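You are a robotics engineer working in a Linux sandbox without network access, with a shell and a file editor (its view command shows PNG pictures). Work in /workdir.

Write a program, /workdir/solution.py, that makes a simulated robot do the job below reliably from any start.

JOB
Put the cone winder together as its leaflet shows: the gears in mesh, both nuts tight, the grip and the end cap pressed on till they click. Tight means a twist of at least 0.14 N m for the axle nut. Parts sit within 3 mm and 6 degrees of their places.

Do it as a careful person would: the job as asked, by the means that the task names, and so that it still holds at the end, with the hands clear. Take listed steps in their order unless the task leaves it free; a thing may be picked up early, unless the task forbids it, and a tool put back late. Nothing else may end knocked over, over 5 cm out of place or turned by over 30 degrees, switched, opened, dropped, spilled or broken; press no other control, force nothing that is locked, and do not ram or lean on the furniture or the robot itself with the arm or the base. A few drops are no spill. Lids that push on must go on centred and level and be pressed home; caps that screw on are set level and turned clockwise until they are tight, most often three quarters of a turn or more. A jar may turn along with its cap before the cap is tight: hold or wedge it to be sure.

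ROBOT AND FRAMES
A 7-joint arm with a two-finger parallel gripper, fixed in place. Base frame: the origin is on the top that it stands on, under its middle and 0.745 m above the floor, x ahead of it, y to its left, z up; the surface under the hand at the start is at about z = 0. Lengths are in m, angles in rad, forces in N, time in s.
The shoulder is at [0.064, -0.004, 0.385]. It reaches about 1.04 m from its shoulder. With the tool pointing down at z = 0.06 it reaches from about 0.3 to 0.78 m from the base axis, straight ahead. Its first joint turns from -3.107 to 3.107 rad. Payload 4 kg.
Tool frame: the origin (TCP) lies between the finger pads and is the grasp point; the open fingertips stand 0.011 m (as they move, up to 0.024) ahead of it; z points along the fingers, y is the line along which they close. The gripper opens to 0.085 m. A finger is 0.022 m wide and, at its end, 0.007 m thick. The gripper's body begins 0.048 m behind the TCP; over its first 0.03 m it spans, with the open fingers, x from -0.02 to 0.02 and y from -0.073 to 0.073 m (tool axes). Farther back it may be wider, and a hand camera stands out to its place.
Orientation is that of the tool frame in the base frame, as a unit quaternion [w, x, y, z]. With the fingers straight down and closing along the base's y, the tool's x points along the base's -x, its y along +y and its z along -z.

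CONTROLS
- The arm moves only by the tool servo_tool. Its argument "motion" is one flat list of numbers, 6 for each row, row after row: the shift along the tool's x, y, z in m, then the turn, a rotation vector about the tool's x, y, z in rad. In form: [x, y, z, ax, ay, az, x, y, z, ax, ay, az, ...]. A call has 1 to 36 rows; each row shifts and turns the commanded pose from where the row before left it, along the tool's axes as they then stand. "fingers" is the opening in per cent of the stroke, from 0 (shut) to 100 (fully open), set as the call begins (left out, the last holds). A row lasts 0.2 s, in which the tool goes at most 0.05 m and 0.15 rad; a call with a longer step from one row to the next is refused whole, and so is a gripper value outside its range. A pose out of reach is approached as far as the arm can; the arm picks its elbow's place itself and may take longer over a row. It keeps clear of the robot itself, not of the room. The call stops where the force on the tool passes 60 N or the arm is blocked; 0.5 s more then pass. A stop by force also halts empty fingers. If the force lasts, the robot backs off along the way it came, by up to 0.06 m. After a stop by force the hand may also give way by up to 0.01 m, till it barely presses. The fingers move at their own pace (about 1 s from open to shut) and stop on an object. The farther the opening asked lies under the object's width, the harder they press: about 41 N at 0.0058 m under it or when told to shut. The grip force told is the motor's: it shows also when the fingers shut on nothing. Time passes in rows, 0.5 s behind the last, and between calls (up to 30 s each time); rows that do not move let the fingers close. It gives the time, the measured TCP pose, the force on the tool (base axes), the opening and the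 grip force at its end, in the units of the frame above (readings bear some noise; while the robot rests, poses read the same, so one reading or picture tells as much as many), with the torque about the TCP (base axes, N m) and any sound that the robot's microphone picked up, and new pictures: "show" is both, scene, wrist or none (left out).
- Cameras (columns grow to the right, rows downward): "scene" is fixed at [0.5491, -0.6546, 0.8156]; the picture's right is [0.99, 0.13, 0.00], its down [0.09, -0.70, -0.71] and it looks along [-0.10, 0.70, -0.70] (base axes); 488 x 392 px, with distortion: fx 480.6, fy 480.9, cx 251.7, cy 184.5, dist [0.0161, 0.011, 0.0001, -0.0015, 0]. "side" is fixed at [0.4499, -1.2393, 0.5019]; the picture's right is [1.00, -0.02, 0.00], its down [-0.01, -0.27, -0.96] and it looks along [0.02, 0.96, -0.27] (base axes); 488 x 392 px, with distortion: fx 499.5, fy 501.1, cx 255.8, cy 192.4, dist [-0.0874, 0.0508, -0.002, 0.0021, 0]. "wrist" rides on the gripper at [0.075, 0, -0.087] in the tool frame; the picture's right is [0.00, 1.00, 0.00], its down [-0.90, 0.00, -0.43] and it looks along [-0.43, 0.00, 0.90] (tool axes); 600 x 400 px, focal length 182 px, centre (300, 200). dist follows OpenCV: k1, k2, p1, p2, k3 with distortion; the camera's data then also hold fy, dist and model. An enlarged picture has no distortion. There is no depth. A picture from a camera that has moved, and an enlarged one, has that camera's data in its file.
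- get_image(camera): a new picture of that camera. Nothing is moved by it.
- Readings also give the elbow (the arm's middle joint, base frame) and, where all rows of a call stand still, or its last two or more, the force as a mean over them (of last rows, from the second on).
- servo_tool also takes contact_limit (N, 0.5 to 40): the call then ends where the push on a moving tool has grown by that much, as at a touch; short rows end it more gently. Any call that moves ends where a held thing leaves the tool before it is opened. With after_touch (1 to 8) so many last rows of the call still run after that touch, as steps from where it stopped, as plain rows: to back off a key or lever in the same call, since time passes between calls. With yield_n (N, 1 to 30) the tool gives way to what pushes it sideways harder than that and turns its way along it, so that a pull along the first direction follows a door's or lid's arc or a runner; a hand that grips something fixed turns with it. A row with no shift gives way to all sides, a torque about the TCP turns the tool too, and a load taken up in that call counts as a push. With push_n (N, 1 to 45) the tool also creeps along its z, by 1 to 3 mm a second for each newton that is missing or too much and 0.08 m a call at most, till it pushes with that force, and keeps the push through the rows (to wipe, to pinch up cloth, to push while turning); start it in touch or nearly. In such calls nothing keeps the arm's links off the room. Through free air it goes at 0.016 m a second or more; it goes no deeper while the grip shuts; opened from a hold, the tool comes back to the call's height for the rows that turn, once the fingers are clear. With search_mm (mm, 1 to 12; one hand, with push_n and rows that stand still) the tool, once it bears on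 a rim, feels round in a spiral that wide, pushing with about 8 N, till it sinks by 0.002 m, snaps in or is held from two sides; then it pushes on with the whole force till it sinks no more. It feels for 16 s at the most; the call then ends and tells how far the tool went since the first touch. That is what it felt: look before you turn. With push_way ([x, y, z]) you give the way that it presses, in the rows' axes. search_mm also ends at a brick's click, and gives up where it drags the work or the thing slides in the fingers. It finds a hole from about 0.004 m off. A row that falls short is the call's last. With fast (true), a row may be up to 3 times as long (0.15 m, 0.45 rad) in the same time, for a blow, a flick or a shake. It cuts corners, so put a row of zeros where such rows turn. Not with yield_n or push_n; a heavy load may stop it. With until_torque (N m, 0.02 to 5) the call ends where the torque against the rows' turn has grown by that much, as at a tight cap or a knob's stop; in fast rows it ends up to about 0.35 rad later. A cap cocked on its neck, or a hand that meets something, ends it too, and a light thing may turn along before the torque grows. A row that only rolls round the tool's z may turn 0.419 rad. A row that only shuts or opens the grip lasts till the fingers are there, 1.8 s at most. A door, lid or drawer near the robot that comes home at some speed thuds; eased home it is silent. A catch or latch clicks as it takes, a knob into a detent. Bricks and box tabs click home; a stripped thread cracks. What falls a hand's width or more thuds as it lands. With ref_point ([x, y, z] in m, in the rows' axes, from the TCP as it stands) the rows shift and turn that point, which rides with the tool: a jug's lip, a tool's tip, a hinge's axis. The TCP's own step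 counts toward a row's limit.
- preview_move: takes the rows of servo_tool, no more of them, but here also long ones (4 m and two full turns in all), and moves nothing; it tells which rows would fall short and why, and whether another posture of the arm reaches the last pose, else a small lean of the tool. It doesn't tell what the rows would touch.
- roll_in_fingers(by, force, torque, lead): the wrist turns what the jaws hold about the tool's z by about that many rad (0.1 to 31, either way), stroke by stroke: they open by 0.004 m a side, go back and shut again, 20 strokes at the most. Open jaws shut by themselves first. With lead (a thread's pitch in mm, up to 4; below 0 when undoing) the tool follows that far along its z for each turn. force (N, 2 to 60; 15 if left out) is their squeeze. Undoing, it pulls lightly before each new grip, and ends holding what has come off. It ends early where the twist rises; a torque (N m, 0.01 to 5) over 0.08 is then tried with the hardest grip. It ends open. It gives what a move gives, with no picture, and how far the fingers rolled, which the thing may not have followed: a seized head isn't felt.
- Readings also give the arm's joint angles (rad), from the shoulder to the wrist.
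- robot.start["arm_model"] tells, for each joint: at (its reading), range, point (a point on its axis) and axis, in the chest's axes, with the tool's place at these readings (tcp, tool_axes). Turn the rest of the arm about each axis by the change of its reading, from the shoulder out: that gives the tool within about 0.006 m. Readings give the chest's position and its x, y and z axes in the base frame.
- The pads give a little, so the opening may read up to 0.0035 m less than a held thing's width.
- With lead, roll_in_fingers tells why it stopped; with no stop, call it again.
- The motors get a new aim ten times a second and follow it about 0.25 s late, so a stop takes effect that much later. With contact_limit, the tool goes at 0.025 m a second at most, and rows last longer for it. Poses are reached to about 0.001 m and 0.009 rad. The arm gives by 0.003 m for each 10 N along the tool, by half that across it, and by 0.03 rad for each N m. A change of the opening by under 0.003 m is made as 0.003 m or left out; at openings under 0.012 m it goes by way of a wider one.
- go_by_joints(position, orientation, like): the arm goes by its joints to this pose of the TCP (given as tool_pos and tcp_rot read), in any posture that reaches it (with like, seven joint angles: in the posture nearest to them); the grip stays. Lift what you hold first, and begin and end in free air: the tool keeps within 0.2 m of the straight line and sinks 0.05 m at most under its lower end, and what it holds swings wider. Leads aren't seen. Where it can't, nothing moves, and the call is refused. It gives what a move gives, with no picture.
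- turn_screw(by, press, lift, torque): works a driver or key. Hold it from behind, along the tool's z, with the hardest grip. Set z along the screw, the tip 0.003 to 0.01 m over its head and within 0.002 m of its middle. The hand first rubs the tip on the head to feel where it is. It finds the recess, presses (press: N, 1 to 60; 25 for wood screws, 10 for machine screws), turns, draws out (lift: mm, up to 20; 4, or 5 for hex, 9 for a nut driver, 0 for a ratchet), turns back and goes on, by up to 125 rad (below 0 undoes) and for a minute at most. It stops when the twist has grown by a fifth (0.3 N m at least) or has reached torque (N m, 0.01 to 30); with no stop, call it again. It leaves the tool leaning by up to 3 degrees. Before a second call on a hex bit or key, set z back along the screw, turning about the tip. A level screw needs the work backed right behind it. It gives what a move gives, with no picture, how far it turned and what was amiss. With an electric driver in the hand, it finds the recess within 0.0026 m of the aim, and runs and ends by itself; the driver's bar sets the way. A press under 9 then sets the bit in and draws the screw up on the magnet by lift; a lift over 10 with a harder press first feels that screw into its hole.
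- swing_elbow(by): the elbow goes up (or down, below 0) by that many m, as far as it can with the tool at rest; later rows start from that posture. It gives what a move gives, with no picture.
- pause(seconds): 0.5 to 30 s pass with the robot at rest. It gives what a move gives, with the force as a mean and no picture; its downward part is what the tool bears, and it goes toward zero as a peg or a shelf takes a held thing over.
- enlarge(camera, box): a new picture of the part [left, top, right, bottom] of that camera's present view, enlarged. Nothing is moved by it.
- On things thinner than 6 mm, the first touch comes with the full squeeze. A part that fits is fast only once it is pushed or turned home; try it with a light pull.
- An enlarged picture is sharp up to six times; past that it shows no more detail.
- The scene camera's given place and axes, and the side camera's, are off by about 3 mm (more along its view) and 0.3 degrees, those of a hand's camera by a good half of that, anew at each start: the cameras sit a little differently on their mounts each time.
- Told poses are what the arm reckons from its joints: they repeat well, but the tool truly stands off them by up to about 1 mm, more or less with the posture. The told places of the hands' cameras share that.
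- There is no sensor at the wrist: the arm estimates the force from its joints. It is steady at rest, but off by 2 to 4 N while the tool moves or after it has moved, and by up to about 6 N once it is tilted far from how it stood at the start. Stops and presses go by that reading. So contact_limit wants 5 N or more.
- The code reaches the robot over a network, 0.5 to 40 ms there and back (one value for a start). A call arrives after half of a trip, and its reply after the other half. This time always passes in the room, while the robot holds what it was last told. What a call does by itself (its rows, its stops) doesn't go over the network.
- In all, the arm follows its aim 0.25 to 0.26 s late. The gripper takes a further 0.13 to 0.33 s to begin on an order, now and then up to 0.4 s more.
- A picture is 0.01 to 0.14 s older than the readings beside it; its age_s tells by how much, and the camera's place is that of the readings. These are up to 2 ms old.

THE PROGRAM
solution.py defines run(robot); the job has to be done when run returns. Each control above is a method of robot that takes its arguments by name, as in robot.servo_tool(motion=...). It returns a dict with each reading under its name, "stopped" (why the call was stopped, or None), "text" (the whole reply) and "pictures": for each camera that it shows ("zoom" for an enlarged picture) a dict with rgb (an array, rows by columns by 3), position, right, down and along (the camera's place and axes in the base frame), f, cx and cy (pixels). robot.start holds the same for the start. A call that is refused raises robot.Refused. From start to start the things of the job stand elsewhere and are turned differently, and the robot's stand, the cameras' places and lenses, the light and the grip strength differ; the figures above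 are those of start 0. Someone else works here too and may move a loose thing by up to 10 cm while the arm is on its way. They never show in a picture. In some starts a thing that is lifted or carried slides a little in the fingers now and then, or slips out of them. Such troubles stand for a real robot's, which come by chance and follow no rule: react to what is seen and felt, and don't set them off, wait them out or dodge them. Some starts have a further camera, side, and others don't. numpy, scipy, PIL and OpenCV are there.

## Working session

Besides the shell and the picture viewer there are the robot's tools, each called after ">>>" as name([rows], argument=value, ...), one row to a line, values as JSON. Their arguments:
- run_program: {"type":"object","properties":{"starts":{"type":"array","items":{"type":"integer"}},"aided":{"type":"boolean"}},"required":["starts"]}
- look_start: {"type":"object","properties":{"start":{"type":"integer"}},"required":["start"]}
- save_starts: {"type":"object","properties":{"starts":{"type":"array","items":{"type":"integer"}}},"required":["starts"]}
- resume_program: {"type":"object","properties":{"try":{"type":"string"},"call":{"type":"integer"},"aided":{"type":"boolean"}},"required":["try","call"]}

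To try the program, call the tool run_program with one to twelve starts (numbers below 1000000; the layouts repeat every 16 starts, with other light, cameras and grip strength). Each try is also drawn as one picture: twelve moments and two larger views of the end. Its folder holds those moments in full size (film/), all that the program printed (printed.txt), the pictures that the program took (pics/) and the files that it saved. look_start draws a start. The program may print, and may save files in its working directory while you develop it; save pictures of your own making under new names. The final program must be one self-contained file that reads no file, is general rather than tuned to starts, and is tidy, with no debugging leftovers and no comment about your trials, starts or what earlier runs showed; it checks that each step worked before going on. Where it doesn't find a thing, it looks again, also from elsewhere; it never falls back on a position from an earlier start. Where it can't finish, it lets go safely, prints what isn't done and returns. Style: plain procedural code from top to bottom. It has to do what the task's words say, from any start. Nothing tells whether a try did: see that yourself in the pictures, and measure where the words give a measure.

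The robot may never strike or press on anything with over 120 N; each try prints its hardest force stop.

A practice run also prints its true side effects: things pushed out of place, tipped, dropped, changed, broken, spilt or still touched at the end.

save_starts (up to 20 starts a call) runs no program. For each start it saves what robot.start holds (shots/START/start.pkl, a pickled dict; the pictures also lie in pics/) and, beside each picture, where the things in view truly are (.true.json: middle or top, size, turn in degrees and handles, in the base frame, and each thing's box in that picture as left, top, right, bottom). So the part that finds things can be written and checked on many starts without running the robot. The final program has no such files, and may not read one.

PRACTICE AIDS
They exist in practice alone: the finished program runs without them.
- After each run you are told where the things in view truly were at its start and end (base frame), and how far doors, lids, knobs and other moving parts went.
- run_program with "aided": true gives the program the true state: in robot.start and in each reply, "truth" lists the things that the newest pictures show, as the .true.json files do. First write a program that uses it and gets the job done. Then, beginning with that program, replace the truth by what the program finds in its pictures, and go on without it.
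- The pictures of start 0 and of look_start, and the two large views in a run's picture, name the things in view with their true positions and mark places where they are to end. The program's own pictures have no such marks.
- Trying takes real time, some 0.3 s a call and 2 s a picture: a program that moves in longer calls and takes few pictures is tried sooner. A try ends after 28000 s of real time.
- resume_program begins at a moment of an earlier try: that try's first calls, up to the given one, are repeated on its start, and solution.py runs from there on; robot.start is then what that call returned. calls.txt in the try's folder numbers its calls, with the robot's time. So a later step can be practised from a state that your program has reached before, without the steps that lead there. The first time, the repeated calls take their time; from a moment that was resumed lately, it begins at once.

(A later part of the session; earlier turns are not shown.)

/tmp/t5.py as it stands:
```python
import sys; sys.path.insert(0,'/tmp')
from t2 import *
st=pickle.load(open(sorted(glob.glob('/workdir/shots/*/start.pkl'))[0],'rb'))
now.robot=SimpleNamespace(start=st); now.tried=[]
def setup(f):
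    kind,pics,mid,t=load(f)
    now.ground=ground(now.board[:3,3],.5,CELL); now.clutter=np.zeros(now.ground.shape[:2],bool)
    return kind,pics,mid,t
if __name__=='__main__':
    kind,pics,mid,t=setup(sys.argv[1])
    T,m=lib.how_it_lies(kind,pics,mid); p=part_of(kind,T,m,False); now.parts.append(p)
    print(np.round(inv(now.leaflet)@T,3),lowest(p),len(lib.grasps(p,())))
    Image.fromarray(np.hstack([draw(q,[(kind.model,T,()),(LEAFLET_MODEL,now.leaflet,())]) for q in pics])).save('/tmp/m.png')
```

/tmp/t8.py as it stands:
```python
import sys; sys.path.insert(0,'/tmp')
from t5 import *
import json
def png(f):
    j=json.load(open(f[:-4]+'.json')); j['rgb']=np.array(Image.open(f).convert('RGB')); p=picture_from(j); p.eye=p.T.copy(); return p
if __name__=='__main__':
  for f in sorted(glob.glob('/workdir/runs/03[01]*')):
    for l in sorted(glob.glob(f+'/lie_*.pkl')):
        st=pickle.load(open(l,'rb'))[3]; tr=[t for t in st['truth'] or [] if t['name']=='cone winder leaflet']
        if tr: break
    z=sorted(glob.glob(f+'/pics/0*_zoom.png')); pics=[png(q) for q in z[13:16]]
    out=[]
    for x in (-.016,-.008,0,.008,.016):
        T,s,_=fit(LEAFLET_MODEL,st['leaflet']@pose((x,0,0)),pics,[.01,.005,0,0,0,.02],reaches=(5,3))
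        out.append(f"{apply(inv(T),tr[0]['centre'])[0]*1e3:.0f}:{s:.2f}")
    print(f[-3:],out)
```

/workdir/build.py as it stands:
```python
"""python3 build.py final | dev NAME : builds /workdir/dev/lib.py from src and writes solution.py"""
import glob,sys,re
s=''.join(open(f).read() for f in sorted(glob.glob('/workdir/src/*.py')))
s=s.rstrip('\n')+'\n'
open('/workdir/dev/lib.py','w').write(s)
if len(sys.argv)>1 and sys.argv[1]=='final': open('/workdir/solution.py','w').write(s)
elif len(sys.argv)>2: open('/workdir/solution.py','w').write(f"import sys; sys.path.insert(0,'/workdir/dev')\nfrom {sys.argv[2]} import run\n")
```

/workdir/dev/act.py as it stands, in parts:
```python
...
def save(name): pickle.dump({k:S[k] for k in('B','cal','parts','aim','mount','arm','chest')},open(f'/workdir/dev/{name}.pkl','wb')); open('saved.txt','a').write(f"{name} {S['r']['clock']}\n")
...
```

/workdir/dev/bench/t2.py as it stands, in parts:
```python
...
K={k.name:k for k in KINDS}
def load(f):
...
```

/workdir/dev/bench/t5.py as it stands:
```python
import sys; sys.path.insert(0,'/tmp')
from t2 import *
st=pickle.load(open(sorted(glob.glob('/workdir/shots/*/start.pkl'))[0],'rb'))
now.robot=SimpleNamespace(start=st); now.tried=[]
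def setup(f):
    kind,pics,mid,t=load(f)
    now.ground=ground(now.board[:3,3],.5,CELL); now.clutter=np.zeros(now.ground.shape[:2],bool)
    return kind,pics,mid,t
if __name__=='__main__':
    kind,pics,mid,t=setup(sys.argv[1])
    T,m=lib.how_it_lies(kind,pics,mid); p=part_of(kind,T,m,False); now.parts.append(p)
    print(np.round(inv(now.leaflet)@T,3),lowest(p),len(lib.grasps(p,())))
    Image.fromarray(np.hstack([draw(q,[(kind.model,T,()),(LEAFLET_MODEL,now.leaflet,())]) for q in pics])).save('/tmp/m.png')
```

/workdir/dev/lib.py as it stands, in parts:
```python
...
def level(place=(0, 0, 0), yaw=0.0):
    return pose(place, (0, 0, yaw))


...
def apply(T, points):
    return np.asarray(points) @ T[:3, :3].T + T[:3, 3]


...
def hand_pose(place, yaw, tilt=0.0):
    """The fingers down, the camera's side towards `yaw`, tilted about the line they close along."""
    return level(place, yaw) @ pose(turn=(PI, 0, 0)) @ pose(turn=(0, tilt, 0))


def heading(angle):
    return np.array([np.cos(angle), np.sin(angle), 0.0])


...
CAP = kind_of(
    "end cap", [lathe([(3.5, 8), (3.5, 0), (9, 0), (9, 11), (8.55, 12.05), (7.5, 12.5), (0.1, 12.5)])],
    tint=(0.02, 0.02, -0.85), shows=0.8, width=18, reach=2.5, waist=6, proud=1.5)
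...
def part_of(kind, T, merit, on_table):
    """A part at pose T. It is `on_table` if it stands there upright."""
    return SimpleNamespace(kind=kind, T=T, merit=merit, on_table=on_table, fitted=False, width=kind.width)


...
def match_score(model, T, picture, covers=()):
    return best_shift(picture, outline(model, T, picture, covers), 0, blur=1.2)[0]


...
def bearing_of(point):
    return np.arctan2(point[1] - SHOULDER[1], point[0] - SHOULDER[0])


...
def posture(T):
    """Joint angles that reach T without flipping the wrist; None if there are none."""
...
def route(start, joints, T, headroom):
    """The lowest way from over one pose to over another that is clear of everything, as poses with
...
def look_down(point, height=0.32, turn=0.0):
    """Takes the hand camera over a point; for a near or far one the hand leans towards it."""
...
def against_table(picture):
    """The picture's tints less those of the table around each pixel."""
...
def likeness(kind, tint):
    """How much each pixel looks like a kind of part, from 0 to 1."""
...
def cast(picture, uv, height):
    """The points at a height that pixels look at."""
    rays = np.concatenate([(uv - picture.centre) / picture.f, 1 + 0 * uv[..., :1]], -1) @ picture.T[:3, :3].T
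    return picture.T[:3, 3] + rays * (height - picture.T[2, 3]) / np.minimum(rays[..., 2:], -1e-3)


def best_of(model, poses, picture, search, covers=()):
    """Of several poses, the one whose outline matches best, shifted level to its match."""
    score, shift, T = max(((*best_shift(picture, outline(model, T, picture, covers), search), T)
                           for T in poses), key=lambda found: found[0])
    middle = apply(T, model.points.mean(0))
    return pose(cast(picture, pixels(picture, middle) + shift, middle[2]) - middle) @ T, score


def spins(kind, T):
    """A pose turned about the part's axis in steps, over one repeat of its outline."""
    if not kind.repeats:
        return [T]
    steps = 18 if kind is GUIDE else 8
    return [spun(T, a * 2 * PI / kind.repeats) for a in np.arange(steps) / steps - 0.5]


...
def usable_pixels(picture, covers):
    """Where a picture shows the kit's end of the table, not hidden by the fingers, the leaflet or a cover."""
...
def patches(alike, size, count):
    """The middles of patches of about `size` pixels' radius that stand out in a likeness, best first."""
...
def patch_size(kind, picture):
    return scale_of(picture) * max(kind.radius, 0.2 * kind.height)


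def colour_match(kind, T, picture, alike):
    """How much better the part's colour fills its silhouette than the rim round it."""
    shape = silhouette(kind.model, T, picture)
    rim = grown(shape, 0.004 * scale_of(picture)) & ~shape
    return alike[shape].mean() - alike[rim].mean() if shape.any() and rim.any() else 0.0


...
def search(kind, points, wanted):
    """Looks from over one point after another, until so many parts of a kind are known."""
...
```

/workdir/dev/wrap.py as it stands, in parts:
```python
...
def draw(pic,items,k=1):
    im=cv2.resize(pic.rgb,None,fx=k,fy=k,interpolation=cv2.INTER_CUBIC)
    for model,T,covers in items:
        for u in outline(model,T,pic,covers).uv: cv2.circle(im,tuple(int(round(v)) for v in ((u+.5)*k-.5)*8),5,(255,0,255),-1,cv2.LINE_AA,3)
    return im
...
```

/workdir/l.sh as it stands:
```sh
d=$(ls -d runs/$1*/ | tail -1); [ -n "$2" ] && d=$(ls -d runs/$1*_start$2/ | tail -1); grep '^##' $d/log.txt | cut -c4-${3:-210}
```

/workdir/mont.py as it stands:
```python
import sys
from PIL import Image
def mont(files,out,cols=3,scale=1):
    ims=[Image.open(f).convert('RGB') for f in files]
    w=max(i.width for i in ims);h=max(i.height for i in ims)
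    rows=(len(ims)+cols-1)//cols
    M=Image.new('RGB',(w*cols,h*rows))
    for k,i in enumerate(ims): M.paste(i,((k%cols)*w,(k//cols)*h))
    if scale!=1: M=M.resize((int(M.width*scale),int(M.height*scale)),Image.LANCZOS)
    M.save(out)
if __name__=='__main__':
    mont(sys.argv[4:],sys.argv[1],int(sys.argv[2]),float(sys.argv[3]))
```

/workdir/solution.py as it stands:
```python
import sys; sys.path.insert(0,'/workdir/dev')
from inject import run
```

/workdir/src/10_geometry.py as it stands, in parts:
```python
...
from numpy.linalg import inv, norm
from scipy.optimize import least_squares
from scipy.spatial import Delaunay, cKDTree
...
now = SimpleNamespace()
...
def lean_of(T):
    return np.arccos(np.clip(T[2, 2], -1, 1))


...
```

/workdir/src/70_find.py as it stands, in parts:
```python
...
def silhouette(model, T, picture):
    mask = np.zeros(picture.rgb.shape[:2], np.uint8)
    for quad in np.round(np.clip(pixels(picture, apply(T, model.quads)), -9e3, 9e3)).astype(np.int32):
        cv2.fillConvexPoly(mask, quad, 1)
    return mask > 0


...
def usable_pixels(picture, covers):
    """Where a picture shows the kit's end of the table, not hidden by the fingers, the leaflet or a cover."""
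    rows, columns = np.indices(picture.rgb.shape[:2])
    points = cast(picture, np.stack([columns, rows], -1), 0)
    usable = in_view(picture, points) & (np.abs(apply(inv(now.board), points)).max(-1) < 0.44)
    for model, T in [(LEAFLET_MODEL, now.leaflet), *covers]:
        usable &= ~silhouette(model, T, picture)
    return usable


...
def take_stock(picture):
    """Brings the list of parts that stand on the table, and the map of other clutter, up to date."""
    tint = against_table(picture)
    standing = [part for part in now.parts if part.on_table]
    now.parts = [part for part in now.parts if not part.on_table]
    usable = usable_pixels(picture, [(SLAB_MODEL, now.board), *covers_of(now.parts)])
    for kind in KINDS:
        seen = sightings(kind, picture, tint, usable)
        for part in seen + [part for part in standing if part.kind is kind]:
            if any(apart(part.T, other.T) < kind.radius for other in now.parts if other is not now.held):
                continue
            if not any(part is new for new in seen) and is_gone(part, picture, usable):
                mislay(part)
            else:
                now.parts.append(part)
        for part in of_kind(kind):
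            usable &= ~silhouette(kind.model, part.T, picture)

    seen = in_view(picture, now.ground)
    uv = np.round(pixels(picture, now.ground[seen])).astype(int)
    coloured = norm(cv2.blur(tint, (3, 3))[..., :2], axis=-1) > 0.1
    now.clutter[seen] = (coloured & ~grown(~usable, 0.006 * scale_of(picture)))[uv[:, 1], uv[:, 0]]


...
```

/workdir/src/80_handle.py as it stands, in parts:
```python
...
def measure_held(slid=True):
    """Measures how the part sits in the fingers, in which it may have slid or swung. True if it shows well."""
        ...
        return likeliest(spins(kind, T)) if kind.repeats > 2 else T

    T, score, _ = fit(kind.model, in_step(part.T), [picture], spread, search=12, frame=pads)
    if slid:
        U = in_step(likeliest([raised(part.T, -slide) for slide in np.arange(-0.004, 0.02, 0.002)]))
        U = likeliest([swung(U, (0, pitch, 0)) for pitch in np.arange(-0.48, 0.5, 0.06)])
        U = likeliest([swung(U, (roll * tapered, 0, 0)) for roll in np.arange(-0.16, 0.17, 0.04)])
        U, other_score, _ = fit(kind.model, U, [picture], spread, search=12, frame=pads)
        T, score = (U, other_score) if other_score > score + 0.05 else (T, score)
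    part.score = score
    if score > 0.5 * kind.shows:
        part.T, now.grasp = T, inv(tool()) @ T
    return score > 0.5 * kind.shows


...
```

View /tmp/m.png

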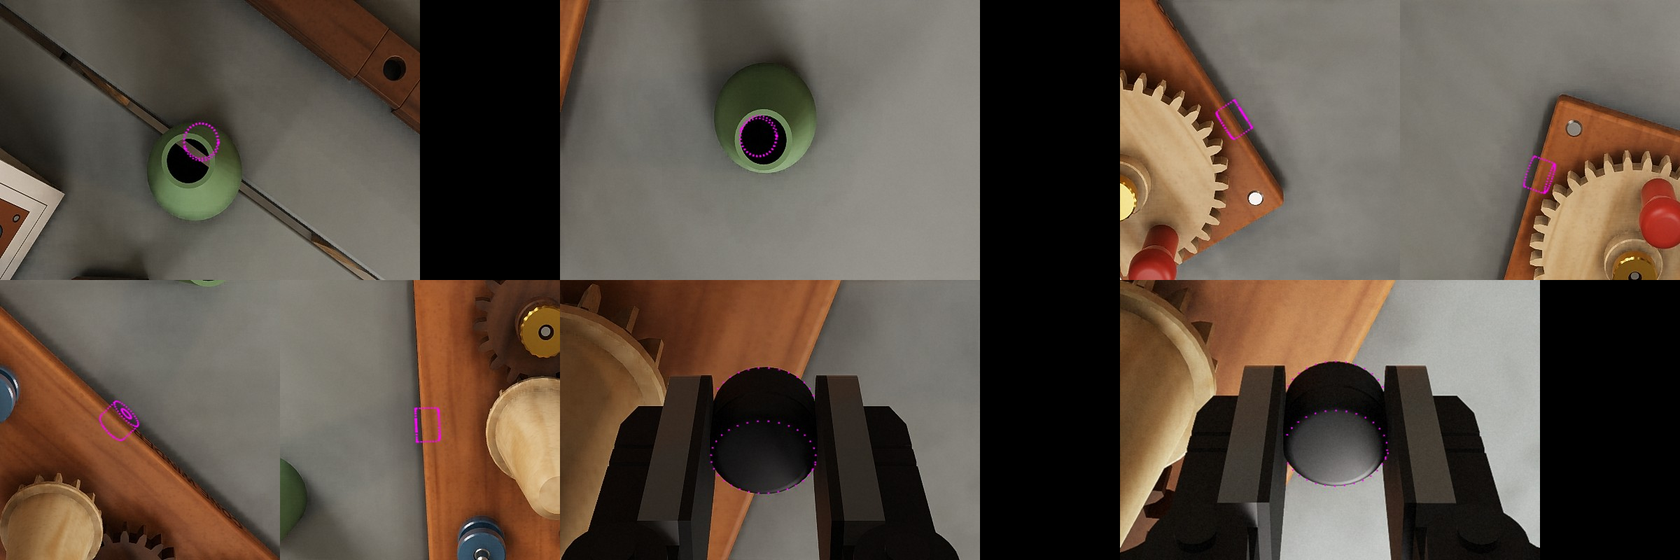

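```bash
cd /workdir && python3 - <<'EOF'
def sub(f,a,b):
    s=open(f).read(); assert s.count(a)==1,(f,a[:60],s.count(a)); open(f,'w').write(s.replace(a,b))
sub('src/70_find.py','usable &= ~silhouette(model, T, picture)','usable &= ~binary_fill_holes(silhouette(model, T, picture))')
sub('src/70_find.py','usable &= ~silhouette(kind.model, part.T, picture)','usable &= ~binary_fill_holes(silhouette(kind.model, part.T, picture))')
sub('src/10_geometry.py','from scipy.optimize','from scipy.ndimage import binary_fill_holes\nfrom scipy.optimize')
EOF
python3 build.py dev inject
cat > /tmp/t13.py <<'EOF'
import sys; sys.path.insert(0,'/tmp')
from t5 import *
import collections
rec=[]
_fit=lib.fit
def fit2(*a,**k): r=_fit(*a,**k); rec.append(r); return r
lib.fit=fit2
for d in sorted(sum([glob.glob(f'/workdir/runs/{a}*') for a in sys.argv[1:]],[])):
    for l in open(d+'/log.txt'):
        m=re.search(r'## (\d+) \d+ measure_held.*?(True|False) score (\S+).* d \[(.*?)\] \[(.*?)\] TRUE-d \[(.*?)\] yaw \S+ tilt (\S+) dbg (\d+)',l)
        if not m: continue
        dd,rr=np.array(eval(m.group(4))),np.array(eval(m.group(5)))
        if abs(dd).max()<2 and abs(rr[:2]).max()<4: continue
        name,T,pic,_,_,board,extra=pickle.load(open(f'{d}/dbg_{int(m.group(8)):03d}.pkl','rb'))
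        if not isinstance(extra,tuple): continue
        now.grasp,w=extra; now.held=part_of(K[name],T,1,False); now.held.width=w
        lib.tool=lambda:pic.hand; lib.close_up=lambda p:pic; rec.clear()
        l0=np.degrees(lean_of(pic.hand@now.grasp)); lib.measure_held()
        print(d[-12:-9],d[-3:],m.group(8),name,'true tilt',m.group(7),'prior %.0f'%l0,*[f'| lean {np.degrees(lean_of(r[0])):.0f} s {r[1]:.2f} dz {(r[0]-pic.hand@extra[0])[2,3]*1e3:.1f}' for r in rec],'| TRUE-d',m.group(6))
EOF
python3 /tmp/t13.py 029 030 031
```

```text
029 132 8 collar true tilt 6 prior 0 | lean 0 s 0.48 dz 1.6 | lean 6 s 0.67 dz 2.2 | TRUE-d 0.3, 0.2, -1.1
029 132 20 crank gear true tilt 0 prior 0 | lean 0 s 0.69 dz -4.2 | lean 0 s 0.69 dz -4.2 | TRUE-d -0.4, 0.7, -0.7
029 132 53 grip true tilt 1 prior 0 | lean 2 s 0.45 dz 2.4 | lean 1 s 0.54 dz 3.8 | TRUE-d 0.6, -1.7, 1.0
029 132 61 grip true tilt 8 prior 0 | lean 1 s 0.32 dz 1.0 | lean 14 s 0.40 dz 3.3 | TRUE-d 0.8, -2.6, -2.5
029 132 62 grip true tilt 8 prior 14 | lean 13 s 0.37 dz -0.3 | lean 22 s 0.48 dz 2.6 | TRUE-d 2.3, -3.6, -4.1
029 132 70 grip true tilt 85 prior 91 | lean 92 s 0.59 dz 1.5 | lean 86 s 0.70 dz -2.7 | TRUE-d -0.3, 0.1, -0.5
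029 132 105 grip true tilt 85 prior 94 | lean 94 s 0.46 dz -0.3 | lean 73 s 0.72 dz -11.0 | TRUE-d -0.3, -0.3, 1.0
029 132 112 grip true tilt 82 prior 90 | lean 90 s 0.49 dz -0.8 | lean 84 s 0.56 dz -3.2 | TRUE-d -0.1, -1.2, -1.5
029 136 38 grip true tilt 7 prior 0 | lean 1 s 0.27 dz 1.1 | lean 9 s 0.50 dz 1.3 | TRUE-d -0.4, 0.0, -0.1
029 136 40 grip true tilt 11 prior 2 | lean 3 s 0.23 dz 1.8 | lean 2 s 0.48 dz 3.6 | TRUE-d -0.8, 2.0, -0.3
029 136 41 grip true tilt 9 prior 0 | lean 0 s 0.49 dz 0.3 | lean 8 s 0.59 dz 0.9 | TRUE-d 0.3, 0.0, -1.2
029 136 55 grip true tilt 2 prior 0 | lean 2 s 0.16 dz 1.3 | lean 0 s 0.56 dz -16.8 | TRUE-d 2.7, -1.6, 4.3
029 136 69 grip true tilt 11 prior 0 | lean 1 s 0.34 dz 0.0 | lean 21 s 0.55 dz 3.1 | TRUE-d -0.7, 0.4, -0.3
029 136 70 grip true tilt 11 prior 21 | lean 21 s 0.54 dz -0.1 | lean 12 s 0.59 dz -2.1 | TRUE-d 0.9, -1.0, 0.6
029 136 83 grip true tilt 9 prior 0 | lean 1 s 0.35 dz -0.5 | lean 21 s 0.44 dz 3.5 | TRUE-d -2.3, -5.9, -1.7
029 140 23 idler gear true tilt 5 prior 0 | lean 5 s 0.69 dz 1.0 | lean 5 s 0.70 dz 0.8 | TRUE-d 0.4, 0.2, -0.3
029 140 50 grip true tilt 8 prior 0 | lean 1 s 0.28 dz 2.1 | lean 17 s 0.53 dz 4.2 | TRUE-d -2.8, -2.9, -2.9
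029 140 63 grip true tilt 85 prior 88 | lean 89 s 0.63 dz 2.2 | lean 82 s 0.71 dz -1.6 | TRUE-d -0.5, 0.0, -1.5
029 140 64 grip true tilt 73 prior 90 | lean 90 s 0.33 dz -1.2 | lean 71 s 0.69 dz -13.8 | TRUE-d -1.0, -0.4, -2.7
029 140 71 grip true tilt 85 prior 96 | lean 96 s 0.41 dz 1.7 | lean 89 s 0.55 dz -3.7 | TRUE-d -0.3, -0.1, -2.0
029 140 84 grip true tilt 13 prior 0 | lean 1 s 0.34 dz -1.3 | lean 2 s 0.40 dz -14.6 | TRUE-d 4.7, 1.5, 15.2
029 140 91 grip true tilt 7 prior 0 | lean 1 s 0.32 dz 1.8 | lean 6 s 0.59 dz 2.1 | TRUE-d -0.3, -0.3, -0.8
029 140 93 grip true tilt 2 prior 2 | lean 3 s 0.52 dz 2.2 | lean 3 s 0.62 dz 2.9 | TRUE-d -0.9, 0.1, -1.8
029 140 140 grip true tilt 13 prior 0 | lean 1 s 0.34 dz -0.5 | lean 13 s 0.56 dz 1.3 | TRUE-d -0.0, -0.1, -0.3
029 140 154 grip true tilt 10 prior 0 | lean 0 s 0.34 dz 0.2 | lean 14 s 0.50 dz 1.3 | TRUE-d 0.3, 0.0, 0.5
029 140 168 grip true tilt 10 prior 0 | lean 0 s 0.34 dz 0.4 | lean 14 s 0.53 dz 1.6 | TRUE-d -0.1, 0.6, -0.5
029 140 169 grip true tilt 10 prior 14 | lean 14 s 0.48 dz 0.1 | lean 10 s 0.61 dz -0.5 | TRUE-d 0.9, 0.1, -0.3
029 140 182 grip true tilt 11 prior 0 | lean 0 s 0.44 dz 0.8 | lean 15 s 0.59 dz 1.8 | TRUE-d 0.4, -0.0, 0.4
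029 140 197 grip true tilt 12 prior 0 | lean 1 s 0.33 dz -1.6 | lean 1 s 0.40 dz -15.2 | TRUE-d 3.9, 2.0, 16.4
029 141 26 idler gear true tilt 5 prior 0 | lean 4 s 0.65 dz 1.0 | lean 5 s 0.66 dz 0.8 | TRUE-d 0.8, 0.4, 0.5
029 141 48 grip true tilt 14 prior 0 | lean 1 s 0.21 dz 2.5 | lean 12 s 0.47 dz 5.4 | TRUE-d -2.7, -1.7, -3.0
029 141 49 grip true tilt 14 prior 12 | lean 12 s 0.49 dz 0.1 | lean 15 s 0.57 dz 0.8 | TRUE-d -1.3, -1.5, -3.5
029 141 62 grip true tilt 11 prior 0 | lean 0 s 0.33 dz -0.3 | lean 21 s 0.45 dz 3.7 | TRUE-d 6.3, -3.4, -1.1
029 141 102 grip true tilt 85 prior 92 | lean 92 s 0.31 dz -0.1 | lean 75 s 0.53 dz -9.6 | TRUE-d 0.3, -0.1, 1.0
029 141 103 grip true tilt 101 prior 90 | lean 90 s 0.54 dz 0.9 | lean 90 s 0.70 dz 0.8 | TRUE-d -0.4, -1.0, -0.3
030 147 6 roller true tilt 3 prior 12 | lean 12 s 0.24 dz -2.1 | lean 6 s 0.34 dz -7.4 | TRUE-d 0.5, 0.5, 5.2
030 147 65 crank gear true tilt 4 prior 0 | lean 3 s 0.75 dz 2.7 | lean 4 s 0.75 dz 2.8 | TRUE-d 0.5, -0.8, -0.1
031 148 14 collar true tilt 55 prior 54 | lean 54 s 0.69 dz 2.3 | lean 54 s 0.69 dz 2.4 | TRUE-d -0.7, 0.3, -0.8
031 148 53 collar true tilt 90 prior 93 | lean 89 s 0.59 dz -0.0 | lean 89 s 0.59 dz -0.2 | TRUE-d -0.4, -0.1, -0.5
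031 148 88 collar true tilt 90 prior 94 | lean 91 s 0.49 dz -0.2 | lean 89 s 0.61 dz -0.6 | TRUE-d -0.0, 0.3, 0.0
031 148 103 collar true tilt 90 prior 94 | lean 91 s 0.49 dz -0.4 | lean 89 s 0.59 dz -1.0 | TRUE-d -0.2, -0.1, 0.3
031 148 115 collar true tilt 90 prior 90 | lean 90 s 0.67 dz 2.3 | lean 90 s 0.67 dz 2.3 | TRUE-d 0.1, -0.7, 0.1
031 148 140 collar true tilt 90 prior 94 | lean 89 s 0.60 dz -0.7 | lean 89 s 0.61 dz -0.9 | TRUE-d -0.4, 0.2, 0.2
031 149 82 spindle true tilt 100 prior 99 | lean 99 s 0.47 dz -1.7 | lean 99 s 0.43 dz -1.5 | TRUE-d -0.3, -1.2, -0.3
031 149 108 end cap true tilt 1 prior 0 | lean 0 s 0.59 dz -0.1 | lean 7 s 0.77 dz 0.1 | TRUE-d 0.1, -1.0, -0.3
031 150 97 end cap true tilt 1 prior 0 | lean 0 s 0.64 dz -0.1 | lean 9 s 0.69 dz 0.1 | TRUE-d 0.9, -0.3, -0.5
031 152 56 idler gear true tilt 4 prior 0 | lean 4 s 0.69 dz 0.4 | lean 4 s 0.70 dz 0.3 | TRUE-d -0.6, -0.3, 0.7
031 152 80 grip true tilt 83 prior 90 | lean 90 s 0.73 dz -0.4 | lean 89 s 0.78 dz -2.8 | TRUE-d -0.8, -1.5, 0.5
031 152 84 grip true tilt 85 prior 86 | lean 88 s 0.65 dz 2.1 | lean 88 s 0.68 dz 2.1 | TRUE-d -0.8, -0.3, -1.3
031 152 85 grip true tilt 85 prior 88 | lean 88 s 0.75 dz 0.4 | lean 84 s 0.80 dz -1.9 | TRUE-d -0.6, -0.7, -0.7
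031 152 109 grip true tilt 85 prior 93 | lean 93 s 0.47 dz 0.0 | lean 73 s 0.72 dz -10.4 | TRUE-d -1.0, 0.5, 0.8
031 152 114 grip true tilt 85 prior 94 | lean 93 s 0.46 dz -0.8 | lean 70 s 0.65 dz -13.9 | TRUE-d -1.3, -1.0, 2.0
031 156 43 idler gear true tilt 5 prior 0 | lean 5 s 0.70 dz 0.3 | lean 5 s 0.70 dz 0.3 | TRUE-d 0.3, 0.6, -0.2
031 156 68 grip true tilt 6 prior 0 | lean 0 s 0.35 dz 0.7 | lean 22 s 0.41 dz 5.6 | TRUE-d 4.8, 1.9, -2.9
```

```bash
cd /workdir && python3 - <<'EOF'
def sub(f,a,b):
    s=open(f).read(); assert s.count(a)==1,(f,a[:60],s.count(a)); open(f,'w').write(s.replace(a,b))
sub('src/80_handle.py','''        T, score = (U, other_score) if other_score > score + 0.05 else (T, score)
''','''        margin = 0.25 if kind is CAP else 0.05  # the black cap shows badly between the black fingers
        T, score = (U, other_score) if other_score > score + margin else (T, score)
''')
EOF
python3 build.py dev inject; python3 -m pyflakes dev/lib.py 2>&1 | head; cp /tmp/t1[0-3].py /tmp/t[689].py dev/bench/
```

```text
python3.13: No module named pyflakes
```

>>> run_program(starts=[161,164,165,168,172,173], aided=true)

```text
start 161: the program ran to its end; ended at 1645 s after 838 calls; force stops 0; side effects: none; picture: runs/032_start161/film.png
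truly, at the start (base frame, m): white spacer collar middle [0.398, 0.421, 0.005], turned -60.0 degrees; white spacer collar middle [0.669, 0.071, 0.005], turned 68.0 degrees; white spacer collar middle [0.703, 0.158, 0.005], turned -75.0 degrees; large crank gear middle [0.245, 0.305, 0.018], turned 0.0 degrees; dark idler gear middle [0.275, 0.407, 0.012], turned -88.0 degrees; geared spindle middle [0.697, 0.34, 0.05], turned -31.0 degrees; empty green card cone middle [0.679, 0.421, 0.055], turned -88.0 degrees; yarn guide middle [0.525, 0.404, 0.053], turned -19.0 degrees; blue tension roller middle [0.587, 0.156, 0.012], turned -151.0 degrees; axle nut middle [0.39, 0.124, 0.007], turned 11.0 degrees; axle nut middle [0.467, 0.419, 0.007], turned 154.0 degrees; red crank grip middle [0.33, 0.251, 0.024], turned -152.0 degrees; black end cap middle [0.648, 0.209, 0.007], turned 86.0 degrees
truly, at the end (base frame, m): white spacer collar middle [0.529, 0.32, 0.023], turned 93.0 degrees; white spacer collar middle [0.478, 0.32, 0.023], turned -45.0 degrees; large crank gear middle [0.397, 0.32, 0.046], turned 0.0 degrees; dark idler gear middle [0.478, 0.32, 0.04], turned -98.0 degrees; geared spindle middle [0.53, 0.32, 0.078], turned -29.0 degrees; empty green card cone middle [0.53, 0.32, 0.103], turned -92.0 degrees; yarn guide middle [0.597, 0.347, 0.071], turned 0.0 degrees; blue tension roller middle [0.597, 0.29, 0.03], turned -147.0 degrees; axle nut middle [0.478, 0.32, 0.059], turned 75.0 degrees; axle nut middle [0.397, 0.32, 0.059], turned -89.0 degrees; red crank grip middle [0.36, 0.32, 0.064], turned -96.0 degrees; black end cap middle [0.597, 0.29, 0.051], turned 89.0 degrees; cone winder leaflet middle [0.5, 0.566, 0.133], turned 1.0 degrees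; dark swift arm middle [0.84, 0.365, 0.01], turned 90.0 degrees; pale swift arm middle [0.9, 0.365, 0.01], turned 90.0 degrees
nut 70; nut 109; grip 121; rolle 55; yarn  114; cone 58; The cone winder is put together.
calls 838 sim 1644.5 real 1143

start 164: the program ran to its end; ended at 1942 s after 859 calls; force stops 0; side effects: none; picture: runs/032_start164/film.png
truly, at the start (base frame, m): white spacer collar middle [0.607, -0.017, 0.005], turned -114.0 degrees; white spacer collar middle [0.51, 0.098, 0.005], turned 131.0 degrees; white spacer collar middle [0.496, -0.335, 0.005], turned 117.0 degrees; large crank gear middle [0.339, -0.102, 0.018], turned 136.0 degrees; dark idler gear middle [0.366, 0.141, 0.012], turned 18.0 degrees; geared spindle middle [0.457, -0.208, 0.05], turned 23.0 degrees; empty green card cone middle [0.724, -0.178, 0.055], turned 22.0 degrees; yarn guide middle [0.893, -0.086, 0.053], turned 39.0 degrees; blue tension roller middle [0.428, -0.407, 0.012], turned -101.0 degrees; axle nut middle [0.444, 0.092, 0.007], turned 154.0 degrees; axle nut middle [0.466, -0.126, 0.007], turned 39.0 degrees; red crank grip middle [0.227, -0.184, 0.024], turned -114.0 degrees; black end cap middle [0.685, -0.253, 0.007], turned 12.0 degrees; cone winder leaflet middle [0.706, 0.091, 0.133], turned -45.0 degrees; shaft lever middle [0.415, 0.292, 0.006], turned -45.0 degrees; shaft lever middle [0.384, 0.323, 0.006], turned -45.0 degrees
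truly, at the end (base frame, m): white spacer collar middle [0.565, -0.113, 0.023], turned 112.0 degrees; large crank gear middle [0.472, -0.019, 0.046], turned -45.0 degrees; dark idler gear middle [0.529, -0.076, 0.04], turned -43.0 degrees; geared spindle middle [0.565, -0.112, 0.078], turned 32.0 degrees; empty green card cone middle [0.724, -0.178, 0.055], turned 22.0 degrees; yarn guide middle [0.893, -0.086, 0.053], turned 39.0 degrees; blue tension roller middle [0.592, -0.182, 0.03], turned -68.0 degrees; axle nut middle [0.529, -0.076, 0.059], turned -176.0 degrees; axle nut middle [0.472, -0.019, 0.059], turned -17.0 degrees; red crank grip middle [0.446, 0.007, 0.064], turned -150.0 degrees; black end cap middle [0.592, -0.181, 0.05], turned 51.0 degrees; end rail middle [0.187, 0.219, 0.02], turned -45.0 degrees; end rail middle [0.222, 0.255, 0.02], turned -45.0 degrees; blue warp roller middle [0.155, 0.17, 0.023], turned -45.0 degrees; parts rest middle [0.19, 0.222, 0.014], turned -45.0 degrees; castle top middle [0.27, 0.303, 0.023], turned -45.0 degrees
colla 58; colla 56; colla 56; nut 59; nut 59; grip 160; Stopped: the yarn guide was not found. Not done: yarn guide, cone.
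calls 859 sim 1941.5 real 1319

start 165: the program ran to its end; ended at 1674 s after 894 calls; force stops 0; side effects: none; picture: runs/032_start165/film.png
truly, at the start (base frame, m): white spacer collar middle [0.206, -0.358, 0.005], turned 54.0 degrees; white spacer collar middle [0.322, -0.759, 0.005], turned -17.0 degrees; white spacer collar middle [0.204, -0.667, 0.005], turned -105.0 degrees; large crank gear middle [0.321, -0.289, 0.018], turned -90.0 degrees; dark idler gear middle [0.493, -0.261, 0.012], turned 86.0 degrees; geared spindle middle [0.019, -0.605, 0.05], turned -156.0 degrees; empty green card cone middle [0.383, -0.745, 0.055], turned 25.0 degrees; yarn guide middle [0.129, -0.771, 0.053], turned -2.0 degrees; blue tension roller middle [0.174, -0.601, 0.012], turned 23.0 degrees; axle nut middle [0.423, -0.513, 0.007], turned 165.0 degrees; axle nut middle [0.438, -0.392, 0.007], turned 67.0 degrees; red crank grip middle [0.176, -0.408, 0.024], turned -16.0 degrees; black end cap middle [0.157, -0.71, 0.007], turned 118.0 degrees; cone winder leaflet middle [0.564, -0.535, 0.133], turned -90.0 degrees; blue warp roller middle [0.23, -0.09, 0.023], turned -90.0 degrees; end rail middle [0.287, -0.077, 0.02], turned -90.0 degrees
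truly, at the end (base frame, m): white spacer collar middle [0.32, -0.447, 0.023], turned -26.0 degrees; large crank gear middle [0.32, -0.447, 0.046], turned -91.0 degrees; dark idler gear middle [0.32, -0.528, 0.04], turned 111.0 degrees; geared spindle middle [0.319, -0.58, 0.078], turned -117.0 degrees; empty green card cone middle [0.32, -0.58, 0.103], turned 25.0 degrees; yarn guide middle [0.347, -0.647, 0.071], turned 90.0 degrees; blue tension roller middle [0.29, -0.647, 0.03], turned 140.0 degrees; axle nut middle [0.32, -0.447, 0.059], turned -121.0 degrees; axle nut middle [0.32, -0.528, 0.059], turned -141.0 degrees; red crank grip middle [0.32, -0.41, 0.064], turned -20.0 degrees; black end cap middle [0.29, -0.647, 0.05], turned 143.0 degrees; cone winder leaflet middle [0.564, -0.535, 0.133], turned -90.0 degrees; dark swift arm middle [0.365, -0.89, 0.01], turned 0.0 degrees; pale swift arm middle [0.365, -0.95, 0.01], turned 0.0 degrees
colla 98; colla 74; crank 60; idler 62; nut 63; grip 78; rolle 56; yarn  97; cone 87; The cone winder is put together.
calls 894 sim 1674.3 real 1134

start 168: the program ran to its end; ended at 1810 s after 911 calls; force stops 0; side effects: none; picture: runs/032_start168/film.png
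truly, at the start (base frame, m): white spacer collar middle [0.017, -0.315, 0.005], turned 51.0 degrees; white spacer collar middle [0.416, -0.49, 0.005], turned 17.0 degrees; white spacer collar middle [0.164, -0.604, 0.005], turned -148.0 degrees; large crank gear middle [0.282, -0.181, 0.018], turned -84.0 degrees; dark idler gear middle [0.408, -0.152, 0.012], turned 94.0 degrees; geared spindle middle [0.223, -0.522, 0.05], turned 37.0 degrees; empty green card cone middle [0.053, -0.555, 0.055], turned 95.0 degrees; yarn guide middle [0.416, -0.653, 0.053], turned -108.0 degrees; blue tension roller middle [0.215, -0.448, 0.012], turned 125.0 degrees; axle nut middle [0.176, -0.307, 0.007], turned -111.0 degrees; axle nut middle [0.189, -0.355, 0.007], turned -48.0 degrees; red crank grip middle [0.223, -0.604, 0.024], turned -155.0 degrees; black end cap middle [0.479, -0.665, 0.007], turned -5.0 degrees; cone winder leaflet middle [0.567, -0.424, 0.133], turned -89.0 degrees; shaft lever middle [0.5, -0.087, 0.006], turned -90.0 degrees; shaft lever middle [0.5, -0.043, 0.006], turned -90.0 degrees
truly, at the end (base frame, m): white spacer collar middle [0.32, -0.48, 0.023], turned 87.0 degrees; white spacer collar middle [0.32, -0.347, 0.023], turned 137.0 degrees; white spacer collar middle [0.32, -0.428, 0.023], turned -106.0 degrees; large crank gear middle [0.32, -0.347, 0.046], turned -78.0 degrees; dark idler gear middle [0.32, -0.428, 0.04], turned 11.0 degrees; geared spindle middle [0.32, -0.48, 0.078], turned 11.0 degrees; empty green card cone middle [0.053, -0.555, 0.055], turned 95.0 degrees; yarn guide middle [0.155, -0.481, 0.053], turned -174.0 degrees; blue tension roller middle [0.29, -0.547, 0.03], turned -150.0 degrees; axle nut middle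 [0.32, -0.347, 0.059], turned -86.0 degrees; axle nut middle [0.32, -0.428, 0.059], turned -35.0 degrees; red crank grip middle [0.313, -0.311, 0.064], turned -116.0 degrees; black end cap middle [0.517, -0.659, 0.009], turned 29.0 degrees; cone winder leaflet middle [0.567, -0.424, 0.133], turned -89.0 degrees; dark swift arm middle [0.365, -0.79, 0.01], turned 0.0 degrees; pale swift arm middle [0.365, -0.85, 0.01], turned 0.0 degrees
colla 55; colla 57; crank 56; idler 63; nut 72; spind 188; Stopped: the end cap could not be fitted. Not done: end cap, yarn guide, cone.
calls 911 sim 1809.8 real 1318

start 172: the program ran to its end; ended at 2493 s after 1327 calls; force stops 0; side effects: none; picture: runs/032_start172/film.png
truly, at the start (base frame, m): white spacer collar middle [0.417, 0.197, 0.005], turned 64.0 degrees; white spacer collar middle [0.58, 0.153, 0.005], turned 87.0 degrees; white spacer collar middle [0.494, 0.42, 0.005], turned 46.0 degrees; large crank gear middle [0.211, 0.276, 0.018], turned 6.0 degrees; dark idler gear middle [0.161, 0.444, 0.012], turned 23.0 degrees; geared spindle middle [0.633, 0.258, 0.05], turned -170.0 degrees; empty green card cone middle [0.528, 0.01, 0.055], turned -44.0 degrees; yarn guide middle [0.329, 0.43, 0.053], turned 166.0 degrees; blue tension roller middle [0.361, 0.109, 0.012], turned -17.0 degrees; axle nut middle [0.153, 0.526, 0.007], turned 75.0 degrees; axle nut middle [0.272, 0.048, 0.007], turned -36.0 degrees; red crank grip middle [0.365, 0.208, 0.024], turned -14.0 degrees; black end cap middle [0.552, 0.415, 0.007], turned -111.0 degrees; cone winder leaflet middle [0.435, 0.564, 0.133], turned 0.0 degrees; shaft lever middle [0.087, 0.5, 0.006], turned 0.0 degrees
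truly, at the end (base frame, m): white spacer collar middle [0.427, 0.32, 0.023], turned 37.0 degrees; white spacer collar middle [0.48, 0.32, 0.023], turned 136.0 degrees; white spacer collar middle [0.347, 0.32, 0.023], turned 156.0 degrees; large crank gear middle [0.347, 0.32, 0.046], turned -1.0 degrees; dark idler gear middle [0.428, 0.32, 0.04], turned -38.0 degrees; geared spindle middle [0.479, 0.32, 0.078], turned 177.0 degrees; empty green card cone middle [0.48, 0.32, 0.103], turned 129.0 degrees; yarn guide middle [0.547, 0.347, 0.071], turned 180.0 degrees; blue tension roller middle [0.547, 0.29, 0.03], turned -47.0 degrees; axle nut middle [0.428, 0.32, 0.059], turned -58.0 degrees; axle nut middle [0.347, 0.32, 0.059], turned -110.0 degrees; red crank grip middle [0.31, 0.32, 0.064], turned 153.0 degrees; black end cap middle [0.547, 0.29, 0.051], turned 29.0 degrees; cone winder leaflet middle [0.435, 0.564, 0.133], turned 0.0 degrees; dark swift arm middle [0.79, 0.365, 0.01], turned 90.0 degrees; pale swift arm middle [0.85, 0.365, 0.01], turned 90.0 degrees
colla 56; colla 71; colla 85; crank 56; nut 116; nut 61; grip 124; spind 62; rolle 55; end c 442; cone 98; The cone winder is put together.
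calls 1327 sim 2493.3 real 1605

start 173: the program ran to its end; ended at 2048 s after 1070 calls; force stops 0; side effects: ys arm1 was pushed out of place; picture: runs/032_start173/film.png
truly, at the start (base frame, m): white spacer collar middle [0.401, 0.199, 0.005], turned -29.0 degrees; white spacer collar middle [0.316, 0.4, 0.005], turned -71.0 degrees; white spacer collar middle [0.255, 0.416, 0.005], turned -24.0 degrees; large crank gear middle [0.141, 0.367, 0.018], turned -12.0 degrees; dark idler gear middle [0.185, 0.235, 0.012], turned -49.0 degrees; geared spindle middle [0.622, 0.294, 0.05], turned -118.0 degrees; empty green card cone middle [0.549, 0.081, 0.055], turned 131.0 degrees; yarn guide middle [0.349, 0.167, 0.053], turned 150.0 degrees; blue tension roller middle [0.579, 0.426, 0.012], turned -135.0 degrees; axle nut middle [0.36, 0.425, 0.007], turned -103.0 degrees; axle nut middle [0.52, 0.427, 0.007], turned 78.0 degrees; red crank grip middle [0.39, 0.249, 0.024], turned -108.0 degrees; black end cap middle [0.631, 0.511, 0.007], turned -33.0 degrees; cone winder leaflet middle [0.385, 0.564, 0.133], turned 0.0 degrees
truly, at the end (base frame, m): white spacer collar middle [0.43, 0.32, 0.023], turned -57.0 degrees; white spacer collar middle [0.297, 0.32, 0.023], turned 159.0 degrees; large crank gear middle [0.297, 0.32, 0.046], turned 0.0 degrees; dark idler gear middle [0.378, 0.32, 0.04], turned -100.0 degrees; geared spindle middle [0.496, 0.176, 0.02], turned 130.0 degrees; empty green card cone middle [0.549, 0.081, 0.055], turned 131.0 degrees; yarn guide middle [0.349, 0.167, 0.053], turned 150.0 degrees; blue tension roller middle [0.579, 0.426, 0.012], turned -135.0 degrees; axle nut middle [0.297, 0.32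, 0.059], turned 33.0 degrees; axle nut middle [0.378, 0.32, 0.059], turned 81.0 degrees; red crank grip middle [0.26, 0.32, 0.064], turned -177.0 degrees; black end cap middle [0.631, 0.511, 0.007], turned -33.0 degrees; dark swift arm middle [0.74, 0.368, 0.013], turned 83.0 degrees; cone winder leaflet middle [0.385, 0.564, 0.133], turned 0.0 degrees; pale swift arm middle [0.8, 0.365, 0.01], turned 90.0 degrees
colla 55; crank 55; nut 99; nut 70; grip 77; Stopped: the spindle could not be fitted. Not done: spindle, roller, end cap, yarn guide, cone.
calls 1069 sim 2048.1 real 1298
```

```bash
cd /workdir && cat > s.sh <<'EOF'
python3 st.py $1 400 | sed 's/REFUSED go_by_joints {} it found no way there; nothing moved; /R;/g' | cut -c1-${3:-1500} | tail -${2:-3}
EOF
chmod +x s.sh; ./s.sh 032_start164 2; ./l.sh 032 164 | grep survey; for r in 027_start4 028_start116 029_start132 031_start148; do grep -h '^##' runs/$r/log.txt | grep -E 'survey|find yarn' | head -2 | cut -c1-200; done
```

```text
  DROPPED nut [-186, 60, 133] to ([-185, 60, 7], 0); 409:held(grip) 0.74 (-0.4, 4.4, -1.2) (-8.0, 0.6, 0.0); 411:LOST; 
  DROPPED grip [-146, -294, 139] to ([-155, -318, 10], 85); 425:lies(grip) lean 86.5 m 1.44 [-0.4, 0.2, 0.5] tilt 85 #51; 445:LOST; 458:lies(grip) lean 86.6 m 1.52 [-0.2, 0.2, 0.7] tilt 85 #56; 490:set_down; 504:lies(grip) lean 0.0 m 1.43 [0.4, 0.7, -0.6] tilt 0 #62; 655:lies(yarn) lean 66.1 m 0.45 [325.2, -18.1, -12.9] tilt 0 #85; 655:inspect(yarn)=no; 663:lies(yarn) lean 103.3 m 0.49 [327.9, -35.1, 14.8] tilt 0 #86; 663:inspect(yarn)=no; 671:inspect(yarn)=no; 682:lies(yarn) lean 98.7 m 0.38 [296.7, 36.9, -13.1] tilt 0 #87; 682:inspect(yarn)=no; 690:lies(yarn) lean 73.5 m 0.44 [325.7, -23.5, -16.5] tilt 0 #88; 690:inspect(yarn)=no; 698:lies(yarn) lean 92.6 m 0.45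 [325.2, -32.5, 12.8] tilt 0 #89; 698:inspect(yarn)=no; 716:lies(yarn) lean 105.2 m 0.67 [630.8, -423.9, 43.8] tilt 0 #90; 716:inspect(yarn)=no; 728:inspect(yarn)=no; 741:inspect(yarn)=no; 752:lies(yarn) lean 48.0 m 0.55 [385.5, 38.9, 12.5] tilt 0 #91; 752:inspect(yarn)=no; 763:lies(yarn) lean 102.4 m 0.44 [295.9, 33.1, -16.0] tilt 0 #92; 763:inspect(yarn)=no; 771:inspect(yarn)=no; 782:lies(yarn) lean 46.0 m 0.53 [386.7, 34.0, 11.5] tilt 0 #93; 782:inspect(yarn)=no; 800:inspect(yarn)=no; 828:inspect(yarn)=no; 839:lies(yarn) lean 65.1 m 0.57 [339.3, 65.3, 4.7] tilt 0 #94; 839:inspect(yarn)=no; 858:inspect(yarn)=no
44 69 survey -> None cran cone spin idle grip roll nut nut coll coll coll end 
## 44 67 survey -> None cran cone spin idle grip roll nut nut coll coll coll end 
## 426 942 find yarn guide [534.4, -80.4, 0.0] -> yarn guide
## 44 69 survey -> None cran cone spin idle grip roll nut nut coll coll coll end 
## 44 69 survey -> None cran cone spin idle yarn grip roll nut nut coll coll coll end 
## 44 68 survey -> None cran cone spin idle grip roll nut nut coll coll coll end 
```

```bash
cd /workdir && ls runs/032_start164/pics | grep zoom.png | sed -n 11,17p | tr '\n' ' '; z=$(ls runs/032_start164/pics/0*_zoom.png | sed -n 13,15p); python3 mont.py /tmp/m.png 2 1 $z runs/032_start164/pics/000_scene.png
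```

```text
035_zoom.png 038_zoom.png 042_zoom.png 045_zoom.png 049_zoom.png 052_zoom.png 058_zoom.png 
```

View /tmp/m.png

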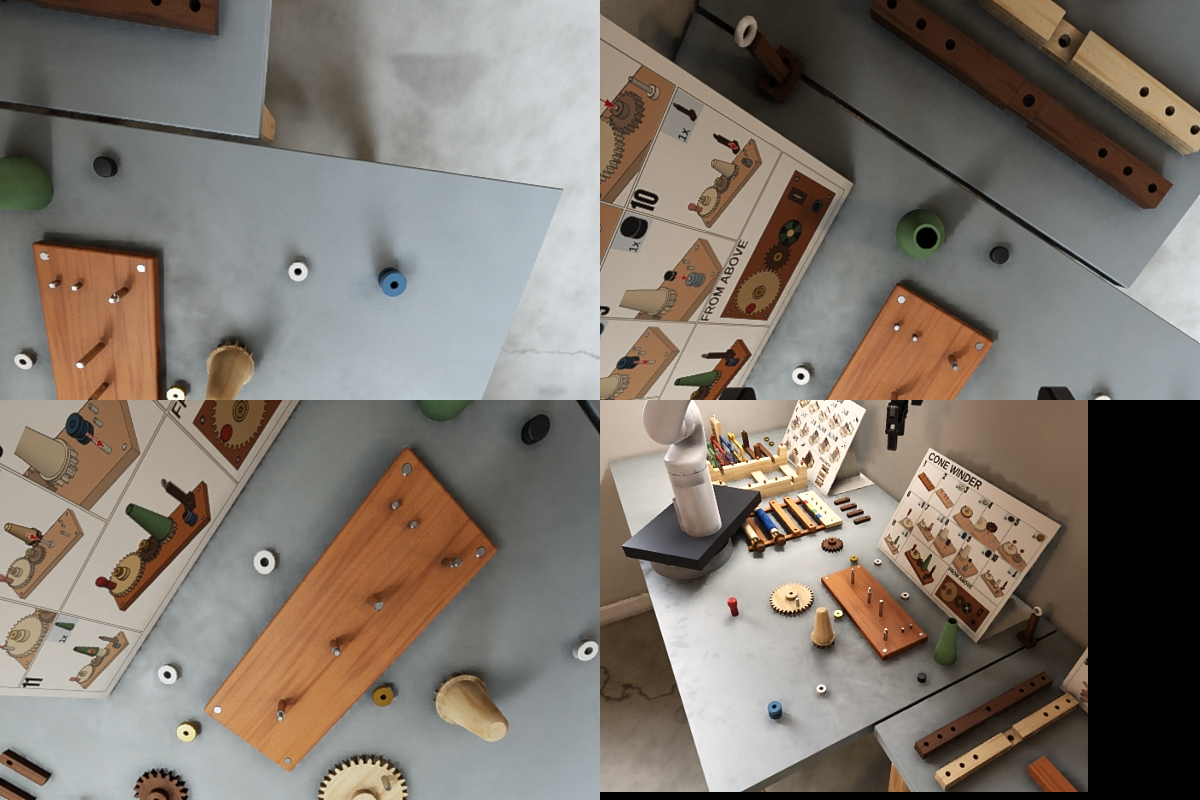

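```bash
cd /workdir && cat > /tmp/t14.py <<'EOF'
import sys; sys.path.insert(0,'/tmp')
from t8 import *
kind,pics,mid,t=setup('/workdir/runs/032_start164/lie_085.pkl'); now.parts=[]
p=png('/workdir/runs/032_start164/pics/045_zoom.png')
tint=against_table(p); usable=usable_pixels(p,[(SLAB_MODEL,now.board)]); kind=GUIDE
alike,size=np.float32(likeness(kind,tint)*usable),patch_size(kind,p)
T0=level((.893,-.086,0),np.radians(39)); m=silhouette(kind.model,T0,p); print(np.percentile(tint[m],[25,50,75],0).round(2), match_score(kind.model,T0,p))
for uv in patches(alike,size,4):
    place=cast(p,uv,.5*kind.height)*(1,1,0); T,s=best_of(kind.model,spins(kind,level(place)),p,2*int(.4*size+2))
    T,s2,_=fit(kind.model,T,[p],[.005,.005,0,0,0,.1],reaches=(3,2.5)); print(uv,place.round(3),round(s,2),round(s2,2),T[:3,3].round(3),colour_match(kind,T,p,alike))
Image.fromarray(np.hstack([draw(p,[(kind.model,T0,())]),np.uint8(alike*255)[...,None].repeat(3,2)])).save('/tmp/m.png')
now.reading=dict(finger_gap=.03); 
def tr(T,h): 
    s=hand_pose(now.board[:3,3]+(0,0,.32),0); return route(s,posture(s),T,h) is not None
lib.travel=tr
print([(x,y) for y in (0,-.17,.2,-.34) for x in (-.11,.11,.32,-.32) if not lib.look_down(apply(now.board,(x,y,0)))])
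print([t for t in (-1.3,1.3,0,2.4) if lib.look_down(T0[:3,3]+.06*heading(bearing_of(T0[:3,3])+t),turn=t)])
EOF
python3 /tmp/t14.py
```

```text
[[ 0.2  -0.34 -1.88]
 [ 0.45 -0.27 -1.65]
 [ 0.5  -0.15 -1.41]] 0.40420211743711043
[543 185] [ 0.722 -0.372  0.   ] 0.19 0.11 [ 0.709 -0.373  0.   ] 0.069711134
[454 119] [ 0.792 -0.304  0.   ] 0.18 0.12 [ 0.792 -0.319  0.   ] 0.19221288
[392  76] [ 0.836 -0.26   0.   ] 0.14 0.08 [ 0.83  -0.276  0.   ] 0.14974204
[302  19] [ 0.892 -0.198  0.   ] 0.23 0.15 [ 0.904 -0.205  0.   ] 0.2311528
[]
[-1.3, 1.3, 0, 2.4]
```

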